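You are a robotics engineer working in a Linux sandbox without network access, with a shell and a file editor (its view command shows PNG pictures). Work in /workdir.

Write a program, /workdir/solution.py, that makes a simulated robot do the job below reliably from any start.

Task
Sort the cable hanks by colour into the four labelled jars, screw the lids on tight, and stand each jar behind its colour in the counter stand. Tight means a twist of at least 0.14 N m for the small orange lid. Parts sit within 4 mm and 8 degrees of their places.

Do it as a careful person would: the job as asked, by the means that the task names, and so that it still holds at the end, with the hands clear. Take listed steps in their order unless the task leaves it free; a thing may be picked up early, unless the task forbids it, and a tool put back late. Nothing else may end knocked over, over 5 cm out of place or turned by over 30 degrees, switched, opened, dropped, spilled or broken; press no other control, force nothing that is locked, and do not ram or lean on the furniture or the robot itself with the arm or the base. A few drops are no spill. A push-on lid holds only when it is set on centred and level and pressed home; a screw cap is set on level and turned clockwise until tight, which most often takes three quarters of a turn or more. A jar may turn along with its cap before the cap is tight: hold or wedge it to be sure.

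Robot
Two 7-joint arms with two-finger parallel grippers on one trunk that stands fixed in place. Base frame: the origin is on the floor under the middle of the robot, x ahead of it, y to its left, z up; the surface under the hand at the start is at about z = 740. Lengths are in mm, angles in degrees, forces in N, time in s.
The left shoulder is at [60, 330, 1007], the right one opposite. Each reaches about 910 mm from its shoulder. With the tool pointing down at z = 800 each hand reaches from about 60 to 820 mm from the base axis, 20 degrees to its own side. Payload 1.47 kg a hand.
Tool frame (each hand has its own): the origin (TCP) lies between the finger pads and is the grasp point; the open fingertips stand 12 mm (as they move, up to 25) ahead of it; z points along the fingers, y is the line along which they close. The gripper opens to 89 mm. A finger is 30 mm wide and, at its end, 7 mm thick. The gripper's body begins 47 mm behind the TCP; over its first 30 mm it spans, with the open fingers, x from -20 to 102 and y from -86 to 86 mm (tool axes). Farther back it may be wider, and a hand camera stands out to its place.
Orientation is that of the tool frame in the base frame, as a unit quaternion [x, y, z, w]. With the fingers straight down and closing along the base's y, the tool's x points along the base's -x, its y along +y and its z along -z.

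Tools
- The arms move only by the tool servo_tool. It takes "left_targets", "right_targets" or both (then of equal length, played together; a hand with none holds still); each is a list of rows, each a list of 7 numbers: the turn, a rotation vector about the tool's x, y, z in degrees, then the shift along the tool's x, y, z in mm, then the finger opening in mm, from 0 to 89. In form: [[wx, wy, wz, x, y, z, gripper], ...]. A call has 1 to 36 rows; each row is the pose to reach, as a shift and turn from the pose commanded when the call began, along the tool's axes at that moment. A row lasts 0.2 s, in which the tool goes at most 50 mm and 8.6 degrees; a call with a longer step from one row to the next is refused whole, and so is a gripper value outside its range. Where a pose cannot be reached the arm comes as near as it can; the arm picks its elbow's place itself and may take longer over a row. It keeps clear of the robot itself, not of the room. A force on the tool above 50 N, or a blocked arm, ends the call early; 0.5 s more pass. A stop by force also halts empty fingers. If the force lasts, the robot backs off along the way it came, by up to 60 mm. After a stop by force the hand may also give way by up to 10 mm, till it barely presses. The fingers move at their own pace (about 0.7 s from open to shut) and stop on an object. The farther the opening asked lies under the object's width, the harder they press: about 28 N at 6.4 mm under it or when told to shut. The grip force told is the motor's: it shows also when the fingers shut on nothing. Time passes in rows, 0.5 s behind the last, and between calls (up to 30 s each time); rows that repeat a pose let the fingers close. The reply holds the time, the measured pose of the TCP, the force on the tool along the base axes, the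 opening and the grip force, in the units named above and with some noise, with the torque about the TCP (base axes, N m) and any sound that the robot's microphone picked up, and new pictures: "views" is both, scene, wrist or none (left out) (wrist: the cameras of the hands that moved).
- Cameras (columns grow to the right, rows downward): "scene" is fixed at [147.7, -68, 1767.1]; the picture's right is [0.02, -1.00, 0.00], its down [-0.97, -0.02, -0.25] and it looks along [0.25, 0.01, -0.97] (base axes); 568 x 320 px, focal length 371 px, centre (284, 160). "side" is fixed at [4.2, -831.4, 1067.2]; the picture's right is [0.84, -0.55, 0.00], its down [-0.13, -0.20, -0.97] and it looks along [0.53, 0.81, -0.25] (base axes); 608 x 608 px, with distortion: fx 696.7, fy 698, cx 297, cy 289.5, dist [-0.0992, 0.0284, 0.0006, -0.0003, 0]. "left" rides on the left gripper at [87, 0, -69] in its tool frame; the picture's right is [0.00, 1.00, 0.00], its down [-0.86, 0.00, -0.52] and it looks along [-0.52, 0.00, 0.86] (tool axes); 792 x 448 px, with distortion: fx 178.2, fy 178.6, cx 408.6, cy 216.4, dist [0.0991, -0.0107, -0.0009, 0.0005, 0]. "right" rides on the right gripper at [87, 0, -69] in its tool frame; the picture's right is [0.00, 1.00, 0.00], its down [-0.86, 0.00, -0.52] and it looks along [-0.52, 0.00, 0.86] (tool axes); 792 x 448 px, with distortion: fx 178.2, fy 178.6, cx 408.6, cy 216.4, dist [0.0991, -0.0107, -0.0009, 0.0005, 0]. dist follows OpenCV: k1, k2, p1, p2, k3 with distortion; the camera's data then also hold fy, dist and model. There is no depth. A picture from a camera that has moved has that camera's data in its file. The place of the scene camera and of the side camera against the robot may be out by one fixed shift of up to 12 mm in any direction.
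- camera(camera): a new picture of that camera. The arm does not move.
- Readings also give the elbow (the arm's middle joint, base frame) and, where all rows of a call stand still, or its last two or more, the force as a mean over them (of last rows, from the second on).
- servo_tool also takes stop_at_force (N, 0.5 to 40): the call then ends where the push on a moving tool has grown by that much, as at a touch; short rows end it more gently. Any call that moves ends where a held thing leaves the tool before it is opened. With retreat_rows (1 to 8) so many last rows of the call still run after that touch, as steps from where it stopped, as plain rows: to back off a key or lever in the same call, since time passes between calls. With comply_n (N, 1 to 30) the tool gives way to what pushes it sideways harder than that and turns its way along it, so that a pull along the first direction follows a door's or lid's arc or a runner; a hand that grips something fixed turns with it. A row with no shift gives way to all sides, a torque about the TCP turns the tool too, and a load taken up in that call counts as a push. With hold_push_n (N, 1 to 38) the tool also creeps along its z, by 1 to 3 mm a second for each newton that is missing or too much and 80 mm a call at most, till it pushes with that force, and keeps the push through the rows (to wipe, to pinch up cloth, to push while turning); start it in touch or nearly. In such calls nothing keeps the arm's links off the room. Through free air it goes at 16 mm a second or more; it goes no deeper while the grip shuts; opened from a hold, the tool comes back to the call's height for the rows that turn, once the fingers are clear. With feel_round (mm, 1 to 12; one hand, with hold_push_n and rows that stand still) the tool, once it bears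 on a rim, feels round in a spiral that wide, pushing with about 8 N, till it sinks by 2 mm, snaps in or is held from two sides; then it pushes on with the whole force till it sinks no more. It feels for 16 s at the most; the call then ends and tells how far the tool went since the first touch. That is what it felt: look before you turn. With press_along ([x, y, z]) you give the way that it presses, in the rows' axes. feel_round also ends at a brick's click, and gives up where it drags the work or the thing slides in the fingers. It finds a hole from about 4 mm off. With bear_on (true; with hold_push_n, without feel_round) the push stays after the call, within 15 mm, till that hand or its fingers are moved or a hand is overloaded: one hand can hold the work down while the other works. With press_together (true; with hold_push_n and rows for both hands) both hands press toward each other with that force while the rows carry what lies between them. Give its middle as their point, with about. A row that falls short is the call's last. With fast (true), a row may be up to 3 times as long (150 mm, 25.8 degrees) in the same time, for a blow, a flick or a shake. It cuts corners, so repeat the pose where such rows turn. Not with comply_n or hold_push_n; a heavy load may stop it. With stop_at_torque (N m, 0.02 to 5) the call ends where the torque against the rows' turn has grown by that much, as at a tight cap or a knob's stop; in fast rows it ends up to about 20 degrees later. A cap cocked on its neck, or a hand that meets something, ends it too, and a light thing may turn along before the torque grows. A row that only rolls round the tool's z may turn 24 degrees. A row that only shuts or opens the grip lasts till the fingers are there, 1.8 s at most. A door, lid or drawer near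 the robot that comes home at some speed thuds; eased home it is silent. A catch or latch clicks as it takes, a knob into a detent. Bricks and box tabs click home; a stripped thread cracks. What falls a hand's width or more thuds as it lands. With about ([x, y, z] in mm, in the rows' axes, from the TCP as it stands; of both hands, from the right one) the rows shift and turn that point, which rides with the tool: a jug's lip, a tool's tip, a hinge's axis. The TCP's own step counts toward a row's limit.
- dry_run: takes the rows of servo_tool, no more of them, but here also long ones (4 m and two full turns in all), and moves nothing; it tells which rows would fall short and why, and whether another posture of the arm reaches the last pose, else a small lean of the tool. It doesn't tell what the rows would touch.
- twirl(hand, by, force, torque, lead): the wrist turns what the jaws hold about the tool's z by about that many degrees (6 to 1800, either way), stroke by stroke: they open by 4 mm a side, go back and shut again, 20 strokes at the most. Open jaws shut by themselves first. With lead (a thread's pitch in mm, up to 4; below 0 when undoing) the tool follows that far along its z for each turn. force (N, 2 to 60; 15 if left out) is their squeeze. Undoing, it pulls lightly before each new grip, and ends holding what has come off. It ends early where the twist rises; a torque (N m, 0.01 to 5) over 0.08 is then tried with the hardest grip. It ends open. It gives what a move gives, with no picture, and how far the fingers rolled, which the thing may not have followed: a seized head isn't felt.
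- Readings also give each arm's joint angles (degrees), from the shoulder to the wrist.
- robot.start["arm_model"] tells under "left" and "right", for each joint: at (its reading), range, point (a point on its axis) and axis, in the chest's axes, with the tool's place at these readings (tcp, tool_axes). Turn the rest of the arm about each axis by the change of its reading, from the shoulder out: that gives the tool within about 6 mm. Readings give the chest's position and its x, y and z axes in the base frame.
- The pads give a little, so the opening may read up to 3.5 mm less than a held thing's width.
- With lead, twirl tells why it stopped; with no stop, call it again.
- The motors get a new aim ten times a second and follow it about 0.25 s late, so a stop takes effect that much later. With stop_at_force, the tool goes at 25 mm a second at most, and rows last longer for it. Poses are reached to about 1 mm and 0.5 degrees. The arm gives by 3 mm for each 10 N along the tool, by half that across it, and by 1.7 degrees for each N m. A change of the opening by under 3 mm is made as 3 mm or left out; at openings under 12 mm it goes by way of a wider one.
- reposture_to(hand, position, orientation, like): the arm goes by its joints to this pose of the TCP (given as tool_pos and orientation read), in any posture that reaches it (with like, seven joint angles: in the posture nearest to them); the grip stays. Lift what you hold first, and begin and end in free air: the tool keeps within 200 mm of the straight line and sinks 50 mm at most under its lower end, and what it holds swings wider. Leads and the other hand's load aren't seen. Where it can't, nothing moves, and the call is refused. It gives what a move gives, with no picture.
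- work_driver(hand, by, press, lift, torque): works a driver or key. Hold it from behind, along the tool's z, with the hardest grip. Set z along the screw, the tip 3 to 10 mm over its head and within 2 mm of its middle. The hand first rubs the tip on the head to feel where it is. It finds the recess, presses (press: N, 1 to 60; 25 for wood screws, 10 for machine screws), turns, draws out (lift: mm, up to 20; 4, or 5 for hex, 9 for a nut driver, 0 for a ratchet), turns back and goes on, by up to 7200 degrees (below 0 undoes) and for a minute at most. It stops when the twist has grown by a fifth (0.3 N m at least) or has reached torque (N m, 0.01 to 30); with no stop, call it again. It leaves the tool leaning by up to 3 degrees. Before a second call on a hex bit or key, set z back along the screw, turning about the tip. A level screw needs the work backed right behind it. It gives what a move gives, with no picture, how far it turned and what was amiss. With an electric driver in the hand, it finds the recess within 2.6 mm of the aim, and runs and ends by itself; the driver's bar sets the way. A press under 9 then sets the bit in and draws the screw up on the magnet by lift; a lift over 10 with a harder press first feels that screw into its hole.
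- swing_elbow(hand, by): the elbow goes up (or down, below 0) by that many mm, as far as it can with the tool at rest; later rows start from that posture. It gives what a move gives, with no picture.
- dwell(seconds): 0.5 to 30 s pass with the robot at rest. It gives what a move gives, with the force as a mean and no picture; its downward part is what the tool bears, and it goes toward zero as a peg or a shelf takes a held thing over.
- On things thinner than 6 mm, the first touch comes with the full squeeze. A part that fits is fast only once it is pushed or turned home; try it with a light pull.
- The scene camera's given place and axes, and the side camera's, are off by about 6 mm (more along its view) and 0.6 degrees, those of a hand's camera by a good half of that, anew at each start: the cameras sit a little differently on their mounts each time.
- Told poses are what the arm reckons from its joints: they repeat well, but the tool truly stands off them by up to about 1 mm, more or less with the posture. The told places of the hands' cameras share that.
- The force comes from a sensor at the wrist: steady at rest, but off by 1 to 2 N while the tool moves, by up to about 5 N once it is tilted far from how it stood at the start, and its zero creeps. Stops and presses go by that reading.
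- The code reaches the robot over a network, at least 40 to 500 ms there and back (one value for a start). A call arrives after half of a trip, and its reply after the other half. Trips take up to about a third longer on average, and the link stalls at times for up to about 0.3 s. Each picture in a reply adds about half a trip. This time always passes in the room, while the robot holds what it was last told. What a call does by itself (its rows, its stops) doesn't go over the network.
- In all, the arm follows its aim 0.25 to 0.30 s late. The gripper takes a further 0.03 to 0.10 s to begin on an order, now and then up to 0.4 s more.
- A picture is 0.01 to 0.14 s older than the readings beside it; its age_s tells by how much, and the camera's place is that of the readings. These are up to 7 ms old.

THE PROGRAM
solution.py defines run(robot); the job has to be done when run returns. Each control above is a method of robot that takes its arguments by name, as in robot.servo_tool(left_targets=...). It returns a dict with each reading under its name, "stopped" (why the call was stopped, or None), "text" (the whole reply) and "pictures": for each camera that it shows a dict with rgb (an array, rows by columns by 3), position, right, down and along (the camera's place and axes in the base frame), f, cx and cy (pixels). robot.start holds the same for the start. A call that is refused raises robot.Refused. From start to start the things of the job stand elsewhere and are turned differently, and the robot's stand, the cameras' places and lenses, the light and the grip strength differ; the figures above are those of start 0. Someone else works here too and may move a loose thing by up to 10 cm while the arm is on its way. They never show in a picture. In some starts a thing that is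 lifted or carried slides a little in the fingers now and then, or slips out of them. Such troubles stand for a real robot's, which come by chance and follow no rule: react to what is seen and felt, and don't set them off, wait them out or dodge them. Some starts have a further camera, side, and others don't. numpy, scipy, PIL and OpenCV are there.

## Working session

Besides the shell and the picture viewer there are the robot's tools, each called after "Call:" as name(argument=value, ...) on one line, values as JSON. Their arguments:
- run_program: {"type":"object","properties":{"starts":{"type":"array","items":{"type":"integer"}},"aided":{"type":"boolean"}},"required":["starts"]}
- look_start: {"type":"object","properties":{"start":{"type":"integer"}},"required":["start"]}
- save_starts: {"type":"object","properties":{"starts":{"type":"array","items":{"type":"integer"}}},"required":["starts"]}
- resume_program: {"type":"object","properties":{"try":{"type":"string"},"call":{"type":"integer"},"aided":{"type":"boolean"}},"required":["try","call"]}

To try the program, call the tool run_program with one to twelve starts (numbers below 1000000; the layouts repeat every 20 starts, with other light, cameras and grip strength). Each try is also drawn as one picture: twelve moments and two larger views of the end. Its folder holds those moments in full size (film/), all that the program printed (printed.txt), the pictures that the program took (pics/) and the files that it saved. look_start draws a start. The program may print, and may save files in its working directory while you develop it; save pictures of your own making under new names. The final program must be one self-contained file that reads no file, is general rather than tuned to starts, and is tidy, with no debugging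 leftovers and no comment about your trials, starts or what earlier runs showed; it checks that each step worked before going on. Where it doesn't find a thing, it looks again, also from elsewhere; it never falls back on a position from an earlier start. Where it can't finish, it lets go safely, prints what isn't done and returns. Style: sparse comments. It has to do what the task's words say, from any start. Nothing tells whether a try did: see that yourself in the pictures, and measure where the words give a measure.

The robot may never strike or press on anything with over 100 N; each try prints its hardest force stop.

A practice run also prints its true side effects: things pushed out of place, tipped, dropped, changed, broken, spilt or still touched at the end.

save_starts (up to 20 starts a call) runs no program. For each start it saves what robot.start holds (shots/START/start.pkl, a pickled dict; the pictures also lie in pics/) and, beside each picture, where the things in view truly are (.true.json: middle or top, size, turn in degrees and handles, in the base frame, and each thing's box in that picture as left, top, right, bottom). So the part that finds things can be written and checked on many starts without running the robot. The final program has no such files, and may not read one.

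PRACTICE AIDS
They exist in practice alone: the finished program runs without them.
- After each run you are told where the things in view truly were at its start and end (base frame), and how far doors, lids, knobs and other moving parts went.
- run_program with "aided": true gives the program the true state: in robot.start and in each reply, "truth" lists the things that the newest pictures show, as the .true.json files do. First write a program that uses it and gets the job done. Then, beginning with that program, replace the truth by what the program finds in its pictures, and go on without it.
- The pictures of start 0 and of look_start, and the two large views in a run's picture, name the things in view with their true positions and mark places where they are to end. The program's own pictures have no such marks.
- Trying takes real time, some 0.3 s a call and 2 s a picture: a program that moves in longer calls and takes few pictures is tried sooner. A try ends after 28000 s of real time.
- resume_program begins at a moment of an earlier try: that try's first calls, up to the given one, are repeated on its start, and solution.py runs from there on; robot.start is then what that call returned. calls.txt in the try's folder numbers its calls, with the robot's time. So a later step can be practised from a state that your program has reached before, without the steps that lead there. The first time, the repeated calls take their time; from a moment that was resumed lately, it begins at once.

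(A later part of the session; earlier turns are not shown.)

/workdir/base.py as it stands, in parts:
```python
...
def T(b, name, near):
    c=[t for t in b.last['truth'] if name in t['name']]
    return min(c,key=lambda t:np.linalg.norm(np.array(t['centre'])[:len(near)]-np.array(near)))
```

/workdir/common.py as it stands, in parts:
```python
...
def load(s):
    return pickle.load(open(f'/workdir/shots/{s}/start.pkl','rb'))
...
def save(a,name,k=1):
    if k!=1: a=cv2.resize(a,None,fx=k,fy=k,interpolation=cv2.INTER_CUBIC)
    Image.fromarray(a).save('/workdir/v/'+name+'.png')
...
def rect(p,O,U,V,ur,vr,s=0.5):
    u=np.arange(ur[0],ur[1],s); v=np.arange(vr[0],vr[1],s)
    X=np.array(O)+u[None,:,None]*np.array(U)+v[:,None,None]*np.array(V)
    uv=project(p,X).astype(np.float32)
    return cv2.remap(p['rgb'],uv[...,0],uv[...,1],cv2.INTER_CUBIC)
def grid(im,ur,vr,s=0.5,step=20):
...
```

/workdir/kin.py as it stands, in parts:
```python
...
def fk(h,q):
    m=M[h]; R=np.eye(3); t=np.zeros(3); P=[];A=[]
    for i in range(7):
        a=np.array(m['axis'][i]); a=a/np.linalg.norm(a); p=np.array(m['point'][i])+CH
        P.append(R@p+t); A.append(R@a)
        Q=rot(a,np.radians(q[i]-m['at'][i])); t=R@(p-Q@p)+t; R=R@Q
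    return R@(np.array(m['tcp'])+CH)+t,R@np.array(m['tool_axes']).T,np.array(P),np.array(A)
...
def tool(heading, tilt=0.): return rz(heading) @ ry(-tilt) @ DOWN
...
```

Call:
run_program(starts=[0], aided=true)

```text
start 0: the program ran to its end; ended at 225 s after 157 calls; force stops 0; side effects: jar green is still touched; jar lid is still touched; picture: runs/009_start0/film.png
truly, at the start (base frame, mm): white labelled jar middle [473.0, -260.0, 818.0], turned -90.0 degrees; white cable hank middle [444.0, 255.0, 762.0], turned 94.0 degrees; white cable hank middle [506.0, -385.0, 762.0], turned 94.0 degrees; pink labelled jar middle [473.0, 130.0, 818.0], turned -65.0 degrees; pink cable hank middle [320.0, 255.0, 762.0], turned 94.0 degrees; pink cable hank middle [382.0, -385.0, 762.0], turned 94.0 degrees; green labelled jar middle [418.0, -165.0, 818.0], turned -40.0 degrees; green cable hank middle [506.0, 255.0, 762.0], turned 94.0 degrees; green cable hank middle [320.0, -385.0, 762.0], turned 94.0 degrees; blue labelled jar middle [418.0, 35.0, 818.0], turned -15.0 degrees; blue cable hank middle [382.0, 255.0, 762.0], turned 94.0 degrees; blue cable hank middle [444.0, -385.0, 762.0], turned 94.0 degrees; small orange lid middle [328.0, 70.0, 756.0], turned 90.0 degrees; small orange lid middle [328.0, -20.0, 756.0], turned 120.0 degrees; small orange lid middle [316.0, -126.0, 756.0], turned 83.0 degrees; small orange lid middle [328.0, -200.0, 756.0], turned -180.0 degrees
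truly, at the end (base frame, mm): white labelled jar middle [473.0, -260.0, 818.0], turned -90.0 degrees; white cable hank middle [445.0, 255.0, 762.0], turned 92.0 degrees; white cable hank middle [507.0, -385.0, 762.0], turned 92.0 degrees; pink labelled jar middle [473.0, 130.0, 818.0], turned -65.0 degrees; pink cable hank middle [321.0, 255.0, 762.0], turned 92.0 degrees; pink cable hank middle [383.0, -385.0, 762.0], turned 92.0 degrees; green labelled jar middle [418.0, -165.0, 818.0], turned -41.0 degrees; green cable hank middle [507.0, 255.0, 762.0], turned 92.0 degrees; green cable hank middle [321.0, -385.0, 762.0], turned 92.0 degrees; blue labelled jar middle [418.0, 35.0, 818.0], turned -15.0 degrees; blue cable hank middle [445.0, -385.0, 762.0], turned 92.0 degrees; small orange lid middle [328.0, 70.0, 756.0], turned 90.0 degrees; small orange lid middle [328.0, -20.0, 756.0], turned 120.0 degrees; small orange lid middle [316.0, -126.0, 756.0], turned 83.0 degrees; small orange lid middle [418.0, -164.0, 883.0], turned 180.0 degrees; black packing board middle [448.0, -65.0, 747.0], turned -90.0 degrees
```

```bash
cd /workdir; d=$(ls -d runs/* | tail -1); cut -c1-300 $d/log.txt
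```

```text
rep l t 22.8 p [411.7, -163.8, 980.0] [-9.8 80.1] q [24, 25, 53, 122, -114, 80, 132] F [-0.5, 2.2, 1.0] T [-0.02, 0.13, -0.32] w 88.8 0.0 
at l t 24.5 p [413.0, -164.7, 816.1] [-10.2  80.2] q [35, 49, 42, 118, -128, 92, 145] F [-0.3, 1.9, 1.1] T [-0.01, 0.14, -0.28] w 80.0 0.1 
held l t 26.6 p [412.5, -164.3, 816.0] [-10.3  80.1] q [35, 48, 42, 118, -128, 92, 145] F [-0.6, 2.1, 0.8] T [-0.03, 0.09, -0.29] w 52.8 27.7 
 r t 29.7 p [418.0, -165.6, 916.4] [35.3  0.4] q [10, -11, 14, 138, 4, 53, -14] F [0.0, 0.1, 0.4] T [0.0, 0.0, 0.01] w 58.9 28.4 
over [418.0, -165.7, 916.4] 35 lid 901.0 -55.0 0 jar -40.0 0 F [0.0, 0.0, 0.2] [0.01, 0.0, 0.01] -0.29
(3, 0) [421.5, -164.8, 910.9] 35 lid 896.0 -55.0 0 jar -40.0 0 F [-1.4, -0.1, 5.2] [-0.02, 0.15, 0.03] -0.3
(2, 0) [420.1, -164.5, 902.7] 35 lid 888.0 -56.0 0 jar -40.0 0 F [-2.2, -0.6, 5.8] [-0.03, 0.08, 0.0] -0.27
(1, 0) [419.6, -164.8, 902.5] 35 lid 888.0 -56.0 0 jar -40.0 0 F [-1.3, -0.5, 5.7] [-0.07, 0.1, 0.01] -0.3
(-1, 0) [417.8, -163.8, 910.7] 35 lid 896.0 -56.0 1 jar -39.0 0 F [-1.1, -0.4, 5.3] [-0.08, -0.03, -0.01] -0.25
(-2, 0) [416.7, -164.4, 910.9] 35 lid 896.0 -55.0 1 jar -39.0 0 F [-0.7, 0.6, 5.0] [-0.03, -0.06, 0.0] -0.28
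(-3, 0) [415.5, -164.7, 910.5] 35 lid 896.0 -55.0 1 jar -39.0 0 F [-1.1, 0.3, 5.0] [0.03, -0.04, 0.01] -0.29
(0, 3) [418.2, -161.8, 910.9] 35 lid 896.0 -56.0 0 jar -39.0 0 F [-0.8, -0.2, 5.0] [-0.15, -0.02, 0.0] -0.28
(0, 2) [419.4, -162.7, 910.8] 35 lid 896.0 -56.0 0 jar -39.0 0 F [-1.3, -0.6, 5.4] [-0.12, 0.05, -0.01] -0.26
(0, 1) [419.2, -163.4, 910.8] 35 lid 896.0 -56.0 1 jar -39.0 0 F [-1.0, -0.4, 5.1] [-0.14, -0.01, -0.02] -0.26
(0, -1) [418.7, -165.2, 910.6] 35 lid 896.0 -55.0 0 jar -39.0 0 F [-1.0, -0.3, 4.7] [0.08, 0.0, 0.02] -0.28
(0, -2) [418.9, -166.5, 911.0] 35 lid 896.0 -55.0 0 jar -39.0 0 F [-1.6, 0.7, 5.5] [0.11, 0.1, 0.02] -0.26
(0, -3) [418.4, -167.8, 911.0] 35 lid 896.0 -56.0 0 jar -39.0 0 F [-0.3, 0.6, 4.9] [0.08, 0.12, 0.01] -0.25
(0, 0) [418.0, -164.5, 906.7] 35 lid 892.0 -56.0 0 jar -39.0 0 F [1.2, 0.4, -0.8] [-0.03, 0.02, 0.0] -0.28
turn [418.2, -165.0, 901.9] -56 lid 887.0 -146.0 0 jar -39.0 0 F [0.5, -1.1, 3.5] [0.0, 0.0, 0.03] -0.28
turn [418.8, -164.4, 899.0] -55 lid 886.0 124.0 0 jar -39.0 0 F [-1.4, -0.2, 3.7] [0.06, 0.03, 0.04] -0.32
turn [418.8, -164.8, 896.8] -55 lid 885.0 33.0 0 jar -39.0 0 F [-0.8, -0.6, 4.6] [-0.03, 0.1, 0.03] -0.3
turn [418.9, -165.0, 894.2] -55 lid 884.0 -57.0 0 jar -39.0 0 F [-0.9, -1.0, 4.8] [0.0, 0.06, 0.03] -0.31
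turn [419.0, -164.7, 892.0] -55 lid 883.0 -147.0 0 jar -39.0 0 F [-1.2, -0.9, 4.4] [0.0, 0.09, 0.03] -0.3
tight [419.2, -164.5, 890.1] 30 lid 883.0 -152.0 0 jar -39.0 0 F [-0.1, 0.1, 0.0] [-0.03, -0.02, 0.02] -0.34
tight [419.2, -164.5, 890.0] 25 lid 883.0 -156.0 0 jar -39.0 0 F [-0.2, 0.0, 0.1] [-0.03, -0.02, 0.09] -0.41
tight [419.1, -164.6, 890.0] 20 lid 883.0 -162.0 0 jar -39.0 0 F [-0.2, 0.0, -0.2] [-0.03, -0.02, 0.13] -0.46
tight [419.1, -164.6, 889.9] 15 lid 883.0 -166.0 0 jar -39.0 0 F [-0.2, 0.1, -0.2] [-0.05, -0.03, 0.18] -0.5
tight [419.2, -164.7, 889.9] 10 lid 883.0 -171.0 0 jar -39.0 0 F [-0.3, 0.0, -0.1] [-0.05, -0.04, 0.21] -0.52
tight [419.2, -164.8, 889.8] 5 lid 883.0 -176.0 0 jar -39.0 0 F [-0.1, -0.1, -0.1] [-0.02, -0.01, 0.24] -0.56
tight [419.3, -164.6, 889.8] 1 lid 883.0 -179.0 0 jar -40.0 0 F [0.4, -1.2, -0.3] [-0.09, -0.03, 0.61] -0.9
tight [419.0, -164.8, 889.8] -4 lid 883.0 -179.0 0 jar -40.0 0 F [-0.1, -0.3, 0.1] [-0.03, 0.01, 0.33] -0.61
tight [419.6, -164.6, 889.9] -9 lid 883.0 -179.0 0 jar -40.0 0 F [0.9, -2.4, 0.0] [-0.08, 0.01, 0.64] -0.91
tight [419.5, -164.8, 890.0] -13 lid 883.0 180.0 1 jar -41.0 1 F [1.0, -3.1, 0.1] [-0.07, -0.05, 0.91] -1.17
tight [419.4, -164.4, 889.9] -19 lid 883.0 180.0 0 jar -41.0 0 F [-0.4, -2.2, -0.1] [-0.06, -0.02, 0.65] -0.87
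tight [419.4, -164.8, 889.8] -24 lid 883.0 -180.0 0 jar -41.0 0 F [-0.4, -1.3, 0.1] [0.0, -0.01, 0.42] -0.65
tight [419.6, -164.8, 890.0] -29 lid 883.0 180.0 1 jar -41.0 1 F [0.1, -3.3, 0.4] [-0.08, 0.02, 0.71] -0.96
tight [418.7, -164.9, 890.0] -34 lid 883.0 179.0 1 jar -41.0 1 F [-0.4, -2.2, 0.4] [-0.04, -0.05, 0.71] -0.96
tight [418.8, -164.8, 889.9] -39 lid 883.0 179.0 0 jar -41.0 0 F [-0.8, -1.5, 0.1] [0.0, -0.02, 0.74] -1.0
tight [419.1, -164.8, 890.1] -44 lid 883.0 180.0 1 jar -41.0 1 F [-0.9, -2.4, 0.0] [-0.06, -0.09, 0.64] -0.9
tight [418.7, -165.1, 890.0] -49 lid 883.0 180.0 1 jar -41.0 1 F [-0.1, -2.6, 0.1] [0.01, -0.02, 0.57] -0.85
tight [418.9, -164.8, 889.8] -54 lid 883.0 180.0 0 jar -41.0 0 F [-1.7, -1.7, -0.3] [-0.01, -0.1, 0.5] -0.78
```

```bash
cd /workdir; cat > emu.py <<'E'
from kin import *
def follow(h,q,a,b,W=np.ones(7)):
    a=np.array(a,float);b=np.array(b,float)
    n=int(max(np.linalg.norm(b[:3]-a[:3])/25,np.linalg.norm(b[3:]-a[3:])/5))+1
    q=np.array(q,float)
    for i in range(1,n+1):
        c=a+(b-a)*i/n; R=tool(*c[3:])
        for _ in range(3):
            t,Q,P,A=fk(h,q)
            e=np.r_[c[:3]-t,200*Rot.from_matrix(R@Q.T).as_rotvec()]
            J=np.vstack([np.cross(A,t-P).T,200*A.T])*W
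            q+=np.degrees(W*(J.T@np.linalg.solve(J@J.T+25*np.eye(6),e)))
    return q
if __name__=='__main__':
    def seq(h,q,path):
        for (a,_),(b,real) in zip(path,path[1:]):
            e=follow(h,q,a,b); print(b,np.round(e),real, np.round(fk(h,e)[2][3]), None if real is None else np.round(fk(h,real)[2][3])); q=e if real is None else real
    seq('right',[0,-42,0,138,0,83,0],[([330,-330,1050,0,0],0),([328,-200,950,-90,0],None),([328,-200,771,-90,0],[-26,-11,57,163,23,24,99]),([328,-200,940,-90,0],[-15,-42,36,151,25,67,93]),([418,-165,915,150,0],[22,-11,3,138,1,53,-126]),([418,-165,914,-90,0],[1,-11,23,137,6,53,110])])
    seq('right',[65.5,-61.1,-37.8,135.7,-32.8,97.9,40],[([330,-330,1050,0,0],0),([322,-423,1000,-86,0],[34.6,-54.7,-38.4,143.5,-30.5,85.3,99.4]),([322,-423,838,-86,-30],[44.5,-56.0,-82.9,149.9,-32.5,64.4,81.8]),([322,-423,1030,-86,-30],[40.2,-57.9,-55.0,132.3,-14.3,90.7,88.8]),([322,-423,1030,0,0],[59.2,-70.9,-43.3,136.2,-41.8,103.9,29.8]),([426,-165,1030,0,60],[67.9,-48.8,-28.1,160.7,-92.7,51.6,98.2]),([407,-165,918,0,60],[69.8,-35.1,-33.8,168.3,-112.2,49.2,124.7]),([407,-165,1000,0,60],None),([330,-330,1050,0,0],[67.2,-62.5,-38.2,135.7,-34.0,98.5,41.2])])
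    seq('left',[-102.8,-38.7,71.0,113.2,60.4,101.4,52.8],[([503,293,1030,94,-30],0),([503,293,1030,0,0],[-85.2,-36.4,70.9,111.7,34.3,83.1,-22.9]),([410,-165,1030,0,60],[-42.2,-48.8,93.8,113.3,-8.8,31.7,74.3]),([408,-175,918,0,60],[-49.1,-57.0,105.5,115.4,-10.3,23.5,86.6]),([408,-175,1000,0,60],None),([330,330,1050,0,0],[7.7,-42.1,-5.3,138.8,-3.6,83.3,4.1])])
E
python3 emu.py; python3 -c "
from common import *
p=pickle.load(open('runs/003_start0/003_hank_right.pkl','rb'))['pictures']['right']
ur=(310,460);vr=(-530,-420)
a=grid(rect(p,[0,0,764],[0,-1,0],[-1,0,0],ur,vr,.25),ur,vr,.25,10)
p=load(0)['pictures']['side']; ur=(-40,35);vr=(-900,-735)
b=grid(rect(p,[418-14.5,-165-23.3,0],[.85,-.53,0],[0,0,-1],ur,vr,.375),ur,vr,.375,10)
d='runs/009_start0/'
import glob
c=pickle.load(open(sorted(glob.glob(d+'*side.pkl'))[1],'rb'))['pictures']['side']['rgb'][0:440,60:500]
r=pickle.load(open(sorted(glob.glob(d+'*right.pkl'))[0],'rb'))['pictures']['right']['rgb'][:440,100:720]
l=pickle.load(open(sorted(glob.glob(d+'*pre_left.pkl'))[0],'rb'))['pictures']['left']['rgb'][:440,100:720]
save(np.vstack([np.hstack([a,b,c]),np.hstack([r,l])]),'a')
"
```

```text
[328, -200, 950, -90, 0] [-15. -42.  36. 149.  25.  69.  93.] None [ -91. -257. 1253.] None
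[328, -200, 771, -90, 0] [-27. -11.  58. 163.  23.  25.  99.] [-26, -11, 57, 163, 23, 24, 99] [  54. -277. 1300.] [  54. -278. 1300.]
[328, -200, 940, -90, 0] [-16. -42.  37. 150.  26.  68.  93.] [-15, -42, 36, 151, 25, 67, 93] [ -89. -254. 1253.] [ -91. -258. 1253.]
[418, -165, 915, 150, 0] [  20.  -11.    4.  137.    1.   53. -126.] [22, -11, 3, 138, 1, 53, -126] [  56. -327. 1305.] [  55. -329. 1305.]
[418, -165, 914, -90, 0] [ -1. -12.  25. 137.   6.  53. 110.] [1, -11, 23, 137, 6, 53, 110] [  48. -308. 1304.] [  51. -310. 1304.]
[322, -423, 1000, -86, 0] [ 35. -55. -39. 144. -31.  85.  99.] [34.6, -54.7, -38.4, 143.5, -30.5, 85.3, 99.4] [ -99. -481. 1209.] [ -99. -479. 1210.]
[322, -423, 838, -86, -30] [ 44. -55. -83. 150. -32.  64.  82.] [44.5, -56.0, -82.9, 149.9, -32.5, 64.4, 81.8] [ -74. -532. 1179.] [ -74. -535. 1176.]
[322, -423, 1030, -86, -30] [ 40. -58. -55. 132. -14.  91.  89.] [40.2, -57.9, -55.0, 132.3, -14.3, 90.7, 88.8] [ -90. -514. 1186.] [ -90. -513. 1188.]
[322, -423, 1030, 0, 0] [ 60. -72. -43. 136. -42. 105.  31.] [59.2, -70.9, -43.3, 136.2, -41.8, 103.9, 29.8] [ -42. -579. 1135.] [ -44. -575. 1139.]
[426, -165, 1030, 0, 60] [ 67. -48. -27. 161. -92.  51.  98.] [67.9, -48.8, -28.1, 160.7, -92.7, 51.6, 98.2] [   7. -511. 1237.] [  11. -515. 1235.]
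[407, -165, 918, 0, 60] [  71.  -35.  -35.  168. -113.   50.  125.] [69.8, -35.1, -33.8, 168.3, -112.2, 49.2, 124.7] [  44. -466. 1271.] [  42. -465. 1272.]
[407, -165, 1000, 0, 60] [ 67. -49. -26. 166. -95.  52. 103.] None [   6. -514. 1235.] None
[330, -330, 1050, 0, 0] [ 67. -62. -38. 135. -34.  99.  41.] [67.2, -62.5, -38.2, 135.7, -34.0, 98.5, 41.2] [  -3. -564. 1180.] [  -3. -565. 1179.]
[503, 293, 1030, 0, 0] [-84. -34.  71. 112.  32.  82. -21.] [-85.2, -36.4, 70.9, 111.7, 34.3, 83.1, -22.9] [  93.  177. 1260.] [  96.  166. 1253.]
[410, -165, 1030, 0, 60] [-47. -94.  74. 109.  61.  52.  31.] [-42.2, -48.8, 93.8, 113.3, -8.8, 31.7, 74.3] [-103.   81. 1001.] [ -70.  142. 1197.]
[408, -175, 918, 0, 60] [-48. -59. 105. 116.  -5.  23.  83.] [-49.1, -57.0, 105.5, 115.4, -10.3, 23.5, 86.6] [ -73.  104. 1148.] [ -68.  105. 1155.]
[408, -175, 1000, 0, 60] [-45. -49.  99. 113. -13.  30.  80.] None [ -64.  132. 1192.] None
[330, 330, 1050, 0, 0] [  8. -42.  -6. 138.  -4.  83.   4.] [7.7, -42.1, -5.3, 138.8, -3.6, 83.3, 4.1] [ -94.  357. 1260.] [ -96.  356. 1259.]
```

View /workdir/v/a.png

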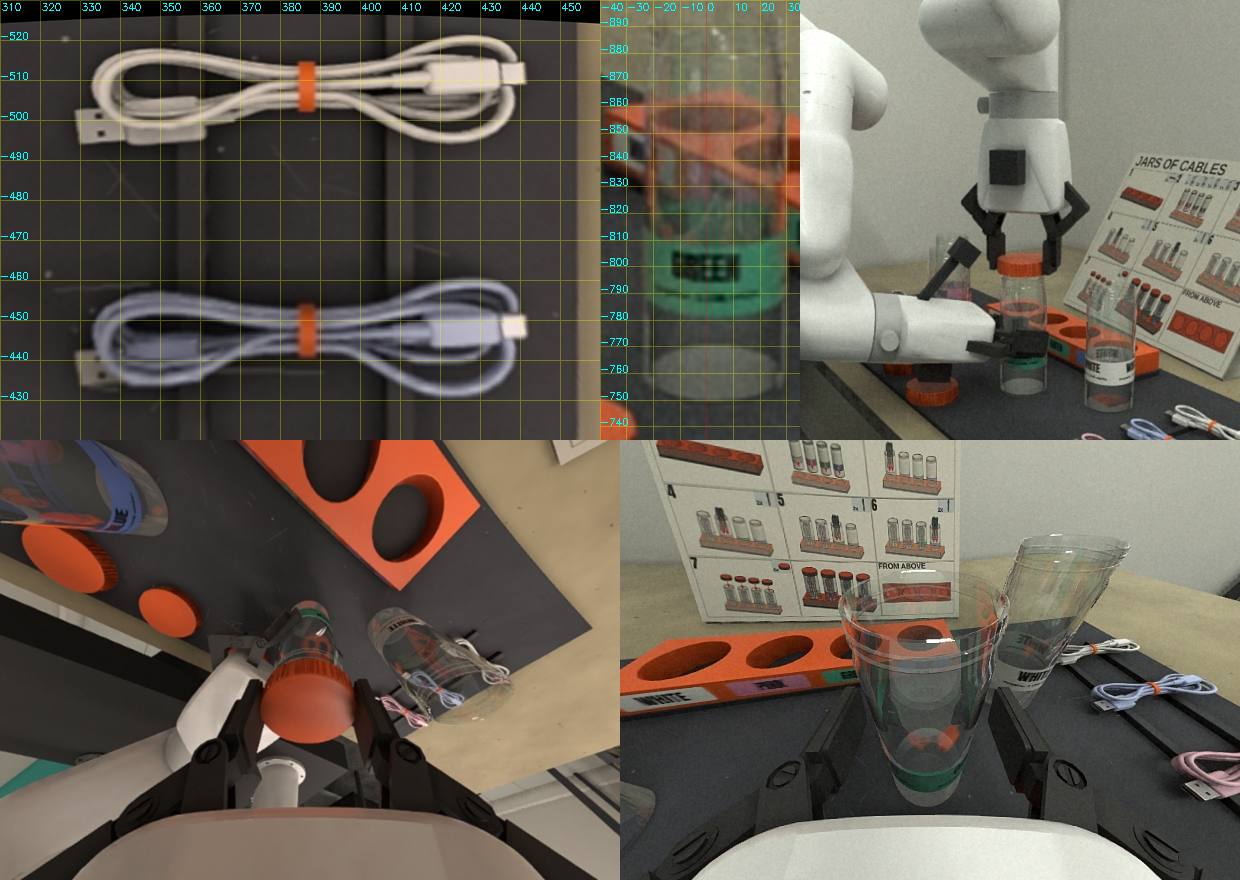

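```bash
cd /workdir; ls -la; cat base.py; cat common.py; cat kin.py; cat emu.py; ls runs
```

```text
total 76
drwxr-xr-x  7 agent agent 4096 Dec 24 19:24 .
drwxr-xr-x 22 root  root  4096 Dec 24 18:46 ..
-rw-r--r--  1 agent agent 3150 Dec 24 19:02 base.py
-rw-r--r--  1 agent agent 1899 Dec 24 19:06 common.py
-rw-r--r--  1 agent agent 2003 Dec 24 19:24 emu.py
-rw-r--r--  1 agent agent 1293 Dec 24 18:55 exp1.py
-rw-r--r--  1 agent agent 2122 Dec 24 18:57 exp2.py
-rw-r--r--  1 agent agent 1657 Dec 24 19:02 exp3.py
-rw-r--r--  1 agent agent  707 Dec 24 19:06 exp4.py
-rw-r--r--  1 agent agent 2403 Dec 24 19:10 exp5.py
-rw-r--r--  1 agent agent 2207 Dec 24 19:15 exp6.py
-rw-r--r--  1 agent agent 1970 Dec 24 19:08 kin.py
drwxr-xr-x  2 agent agent 4096 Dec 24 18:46 pics
drwxr-xr-x 10 agent agent 4096 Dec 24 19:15 runs
drwxr-xr-x 22 agent agent 4096 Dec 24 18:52 shots
-rw-r--r--  1 agent agent 5357 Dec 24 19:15 solution.py
drwxr-xr-x  3 agent agent 4096 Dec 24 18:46 start0
drwxr-xr-x  2 agent agent 4096 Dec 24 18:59 v
import numpy as np, cv2, pickle
from scipy.spatial.transform import Rotation as Rot
LOG = open('log.txt', 'w')
def log(*a):
    print(*a, file=LOG, flush=True)
def rz(a): return Rot.from_euler('z', a, degrees=True).as_matrix()
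def ry(a): return Rot.from_euler('y', a, degrees=True).as_matrix()
def rx(a): return Rot.from_euler('x', a, degrees=True).as_matrix()
DOWN = np.diag([1., -1., -1.])   # fingers down, camera toward +x

def tool(heading, tilt=0., roll=0.):
    """camera side toward heading; fingers swung toward heading by tilt"""
    return rz(heading) @ ry(-tilt) @ DOWN @ rz(roll)
def unit(a): return np.array([np.cos(np.radians(a)), np.sin(np.radians(a)), 0])

class Bot:
    def __init__(s, robot):
        s.r = robot; s.last = robot.start; s.grip = {h: 89. for h in ('left', 'right')}; s.n = 0
    def pose(s, h):
        return np.array(s.last[h + '_tool_pos'], float), Rot.from_quat(s.last[h + '_orientation']).as_matrix()
    def angles(s, h):
        p, R = s.pose(h)
        hd = np.degrees(np.arctan2(R[0, 1], -R[1, 1]))
        az = np.degrees(np.arctan2(p[1] - (330 if h == 'left' else -330), p[0] - 60))
        hd = (hd - az + 180) % 360 - 180 + az
        return hd, np.degrees(np.arctan2(R[:, 2] @ unit(hd), -R[2, 2]))
    def call(s, name, **k):
        r = getattr(s.r, name)(**k)
        if 'left_tool_pos' in r: s.last = r
        return r
    def show(s, h, tag=''):
        r = s.last
        extra=[l for l in r['text'].split('\n') if not any(l.startswith(a) for a in ('time','left_','right_','chest','left joints','right joints'))]
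        log(tag, h[0], 't', r['time'], 'p', r[h + '_tool_pos'], np.round(s.angles(h),1), 'q', np.round(r[h + '_joint angles']).astype(int).tolist(), 'F', r[h + '_force'], 'T', r[h + '_ft_torque'], 'w', r[h + '_gripper_width'], r[h + '_grip_force'], [e[:150] for e in extra] or '')
    def move(s, h, p=None, hd=None, tilt=None, grip=None, step=40., astep=8., **k):
        for _ in range(4):
            p0, R0 = s.pose(h); h0, t0 = s.angles(h)
            p = p0 if p is None else np.array(p, float); hd = h0 if hd is None else hd; tilt = t0 if tilt is None else tilt
            if grip is not None: s.grip[h] = grip
            n = int(max(1, np.ceil(np.hypot(hd - h0, tilt - t0) / astep), np.ceil(np.linalg.norm(p - p0) / step)))
            rows = [[*Rot.from_matrix(R0.T @ tool(h0 + (hd - h0) * i / n, t0 + (tilt - t0) * i / n)).as_rotvec(degrees=True).tolist(), *(R0.T @ (p - p0) * i / n).tolist(), s.grip[h]] for i in range(1, n + 1)]
            r = s.call('servo_tool', **{h + '_targets': rows[:36]}, **k)
            if n <= 36 or r['stopped']: break
        return r
    def fingers(s, h, g, n=1):
        s.grip[h] = g
        return s.call('servo_tool', **{h + '_targets': [[0, 0, 0, 0, 0, 0, g]] * n})
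    def snap(s, cam, tag):
        r = s.r.camera(camera=cam)
        p = r['pictures'][cam]
        pickle.dump(dict(r), open(f'{s.n:03d}_{tag}_{cam}.pkl', 'wb')); s.n += 1
        return p
def T(b, name, near):
    c=[t for t in b.last['truth'] if name in t['name']]
    return min(c,key=lambda t:np.linalg.norm(np.array(t['centre'])[:len(near)]-np.array(near)))
import pickle, json, numpy as np, cv2
from PIL import Image
def load(s):
    return pickle.load(open(f'/workdir/shots/{s}/start.pkl','rb'))
def truth(s):
    out={}
    import glob
    for f in glob.glob(f'/workdir/shots/{s}/pics/*.true.json'):
        for t in json.load(open(f))['things']:
            out[(t['name'],tuple(t['centre']))]=t
    return list(out.values())
def save(a,name,k=1):
    if k!=1: a=cv2.resize(a,None,fx=k,fy=k,interpolation=cv2.INTER_CUBIC)
    Image.fromarray(a).save('/workdir/v/'+name+'.png')
from scipy.spatial.transform import Rotation as Rot
def project(p,X):
    X=np.asarray(X,float)-p['position']
    z=X@p['along']; x=X@p['right']/z; y=X@p['down']/z
    if 'dist' in p:
        k1,k2,p1,p2,k3=p['dist']; r=x*x+y*y; f=1+r*(k1+r*(k2+r*k3))
        x,y=x*f+2*p1*x*y+p2*(r+2*x*x),y*f+p1*(r+2*y*y)+2*p2*x*y
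    return np.stack([p['cx']+p['f']*x,p['cy']+p.get('fy',p['f'])*y],-1)
def rect(p,O,U,V,ur,vr,s=0.5):
    u=np.arange(ur[0],ur[1],s); v=np.arange(vr[0],vr[1],s)
    X=np.array(O)+u[None,:,None]*np.array(U)+v[:,None,None]*np.array(V)
    uv=project(p,X).astype(np.float32)
    return cv2.remap(p['rgb'],uv[...,0],uv[...,1],cv2.INTER_CUBIC)
def grid(im,ur,vr,s=0.5,step=20):
    im=im.copy(); o=im.copy()
    for u in range(int(np.ceil(ur[0]/step))*step,int(ur[1]),step):
        x=int((u-ur[0])/s); cv2.line(o,(x,0),(x,im.shape[0]),(255,255,0) if u else (255,0,0),1)
    for v in range(int(np.ceil(vr[0]/step))*step,int(vr[1]),step):
        y=int((v-vr[0])/s); cv2.line(o,(0,y),(im.shape[1],y),(255,255,0) if v else (255,0,0),1)
    im=cv2.addWeighted(im,.7,o,.3,0)
    for u in range(int(np.ceil(ur[0]/step))*step,int(ur[1]),step):
        cv2.putText(im,str(u),(int((u-ur[0])/s)+1,10),0,.33,(0,255,255))
    for v in range(int(np.ceil(vr[0]/step))*step,int(vr[1]),step):
        cv2.putText(im,str(v),(0,int((v-vr[0])/s)-1),0,.33,(0,255,255))
    return im
from common import *
M=load(0)['arm_model']; CH=np.array([0,0,1007.])
def rot(a,t):
    K=np.array([[0,-a[2],a[1]],[a[2],0,-a[0]],[-a[1],a[0],0]])
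    return np.eye(3)+np.sin(t)*K+(1-np.cos(t))*K@K
def fk(h,q):
    m=M[h]; R=np.eye(3); t=np.zeros(3); P=[];A=[]
    for i in range(7):
        a=np.array(m['axis'][i]); a=a/np.linalg.norm(a); p=np.array(m['point'][i])+CH
        P.append(R@p+t); A.append(R@a)
        Q=rot(a,np.radians(q[i]-m['at'][i])); t=R@(p-Q@p)+t; R=R@Q
    return R@(np.array(m['tcp'])+CH)+t,R@np.array(m['tool_axes']).T,np.array(P),np.array(A)
def rz(a): return Rot.from_euler('z', a, degrees=True).as_matrix()
def ry(a): return Rot.from_euler('y', a, degrees=True).as_matrix()
DOWN = np.diag([1., -1., -1.])
def tool(heading, tilt=0.): return rz(heading) @ ry(-tilt) @ DOWN
def ik(h,p,R,q,ez=None,n=100):
    q=np.array(q,float)
    for _ in range(n):
        t,Q,P,A=fk(h,q)
        e=np.r_[p-t,200*Rot.from_matrix(R@Q.T).as_rotvec()]
        J=np.vstack([np.cross(A,t-P).T,200*A.T])
        if ez is not None:
            je=np.cross(A,P[3]-P)[:,2]; je[3:]=0; J=np.vstack([J,je]); e=np.r_[e,ez-P[3][2]]
        if np.abs(e).max()<.1: return q
        d=J.T@np.linalg.solve(J@J.T+25*np.eye(len(e)),e); d*=min(1,.3/np.abs(d).max()); q+=np.degrees(d)
    return None
if __name__=='__main__':
    print(fk('right',[98, 6, -47, 154, -128, 42, 164])[0::2])
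    print(fk('right',[0]*7)[2],fk('right',[0]*7)[3]); print(fk('left',[0]*7)[3])
    for jar in [(368,-15),(368,-215),(418,-165),(518,-215),(518,-15),(573,-310),(423,-110),(573,-110),(423,-310)]:
        rad=np.degrees(np.arctan2(jar[1]-330,jar[0]-60))
        for hd in (-60,-45,-30,-15,0):
            out=[]
            for ez in (1250,1150,1050):
                q=ik('left',np.array([*jar,815.]),tool(hd,85),[-90,10,80,120,130,50,-130],ez)
                if q is not None: out.append((np.round(q).astype(int).tolist(),int(fk('left',q)[2][5][2])))
            print(jar,int(rad),hd,out)
from kin import *
def follow(h,q,a,b,W=np.ones(7)):
    a=np.array(a,float);b=np.array(b,float)
    n=int(max(np.linalg.norm(b[:3]-a[:3])/25,np.linalg.norm(b[3:]-a[3:])/5))+1
    q=np.array(q,float)
    for i in range(1,n+1):
        c=a+(b-a)*i/n; R=tool(*c[3:])
        for _ in range(3):
            t,Q,P,A=fk(h,q)
            e=np.r_[c[:3]-t,200*Rot.from_matrix(R@Q.T).as_rotvec()]
            J=np.vstack([np.cross(A,t-P).T,200*A.T])*W
            q+=np.degrees(W*(J.T@np.linalg.solve(J@J.T+25*np.eye(6),e)))
    return q
if __name__=='__main__':
    def seq(h,q,path):
        for (a,_),(b,real) in zip(path,path[1:]):
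            e=follow(h,q,a,b); print(b,np.round(e),real, np.round(fk(h,e)[2][3]), None if real is None else np.round(fk(h,real)[2][3])); q=e if real is None else real
    seq('right',[0,-42,0,138,0,83,0],[([330,-330,1050,0,0],0),([328,-200,950,-90,0],None),([328,-200,771,-90,0],[-26,-11,57,163,23,24,99]),([328,-200,940,-90,0],[-15,-42,36,151,25,67,93]),([418,-165,915,150,0],[22,-11,3,138,1,53,-126]),([418,-165,914,-90,0],[1,-11,23,137,6,53,110])])
    seq('right',[65.5,-61.1,-37.8,135.7,-32.8,97.9,40],[([330,-330,1050,0,0],0),([322,-423,1000,-86,0],[34.6,-54.7,-38.4,143.5,-30.5,85.3,99.4]),([322,-423,838,-86,-30],[44.5,-56.0,-82.9,149.9,-32.5,64.4,81.8]),([322,-423,1030,-86,-30],[40.2,-57.9,-55.0,132.3,-14.3,90.7,88.8]),([322,-423,1030,0,0],[59.2,-70.9,-43.3,136.2,-41.8,103.9,29.8]),([426,-165,1030,0,60],[67.9,-48.8,-28.1,160.7,-92.7,51.6,98.2]),([407,-165,918,0,60],[69.8,-35.1,-33.8,168.3,-112.2,49.2,124.7]),([407,-165,1000,0,60],None),([330,-330,1050,0,0],[67.2,-62.5,-38.2,135.7,-34.0,98.5,41.2])])
    seq('left',[-102.8,-38.7,71.0,113.2,60.4,101.4,52.8],[([503,293,1030,94,-30],0),([503,293,1030,0,0],[-85.2,-36.4,70.9,111.7,34.3,83.1,-22.9]),([410,-165,1030,0,60],[-42.2,-48.8,93.8,113.3,-8.8,31.7,74.3]),([408,-175,918,0,60],[-49.1,-57.0,105.5,115.4,-10.3,23.5,86.6]),([408,-175,1000,0,60],None),([330,330,1050,0,0],[7.7,-42.1,-5.3,138.8,-3.6,83.3,4.1])])
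002_start1
003_start0
004_start0
005_start0
006_start0
007_start0
008_start0
009_start0
```

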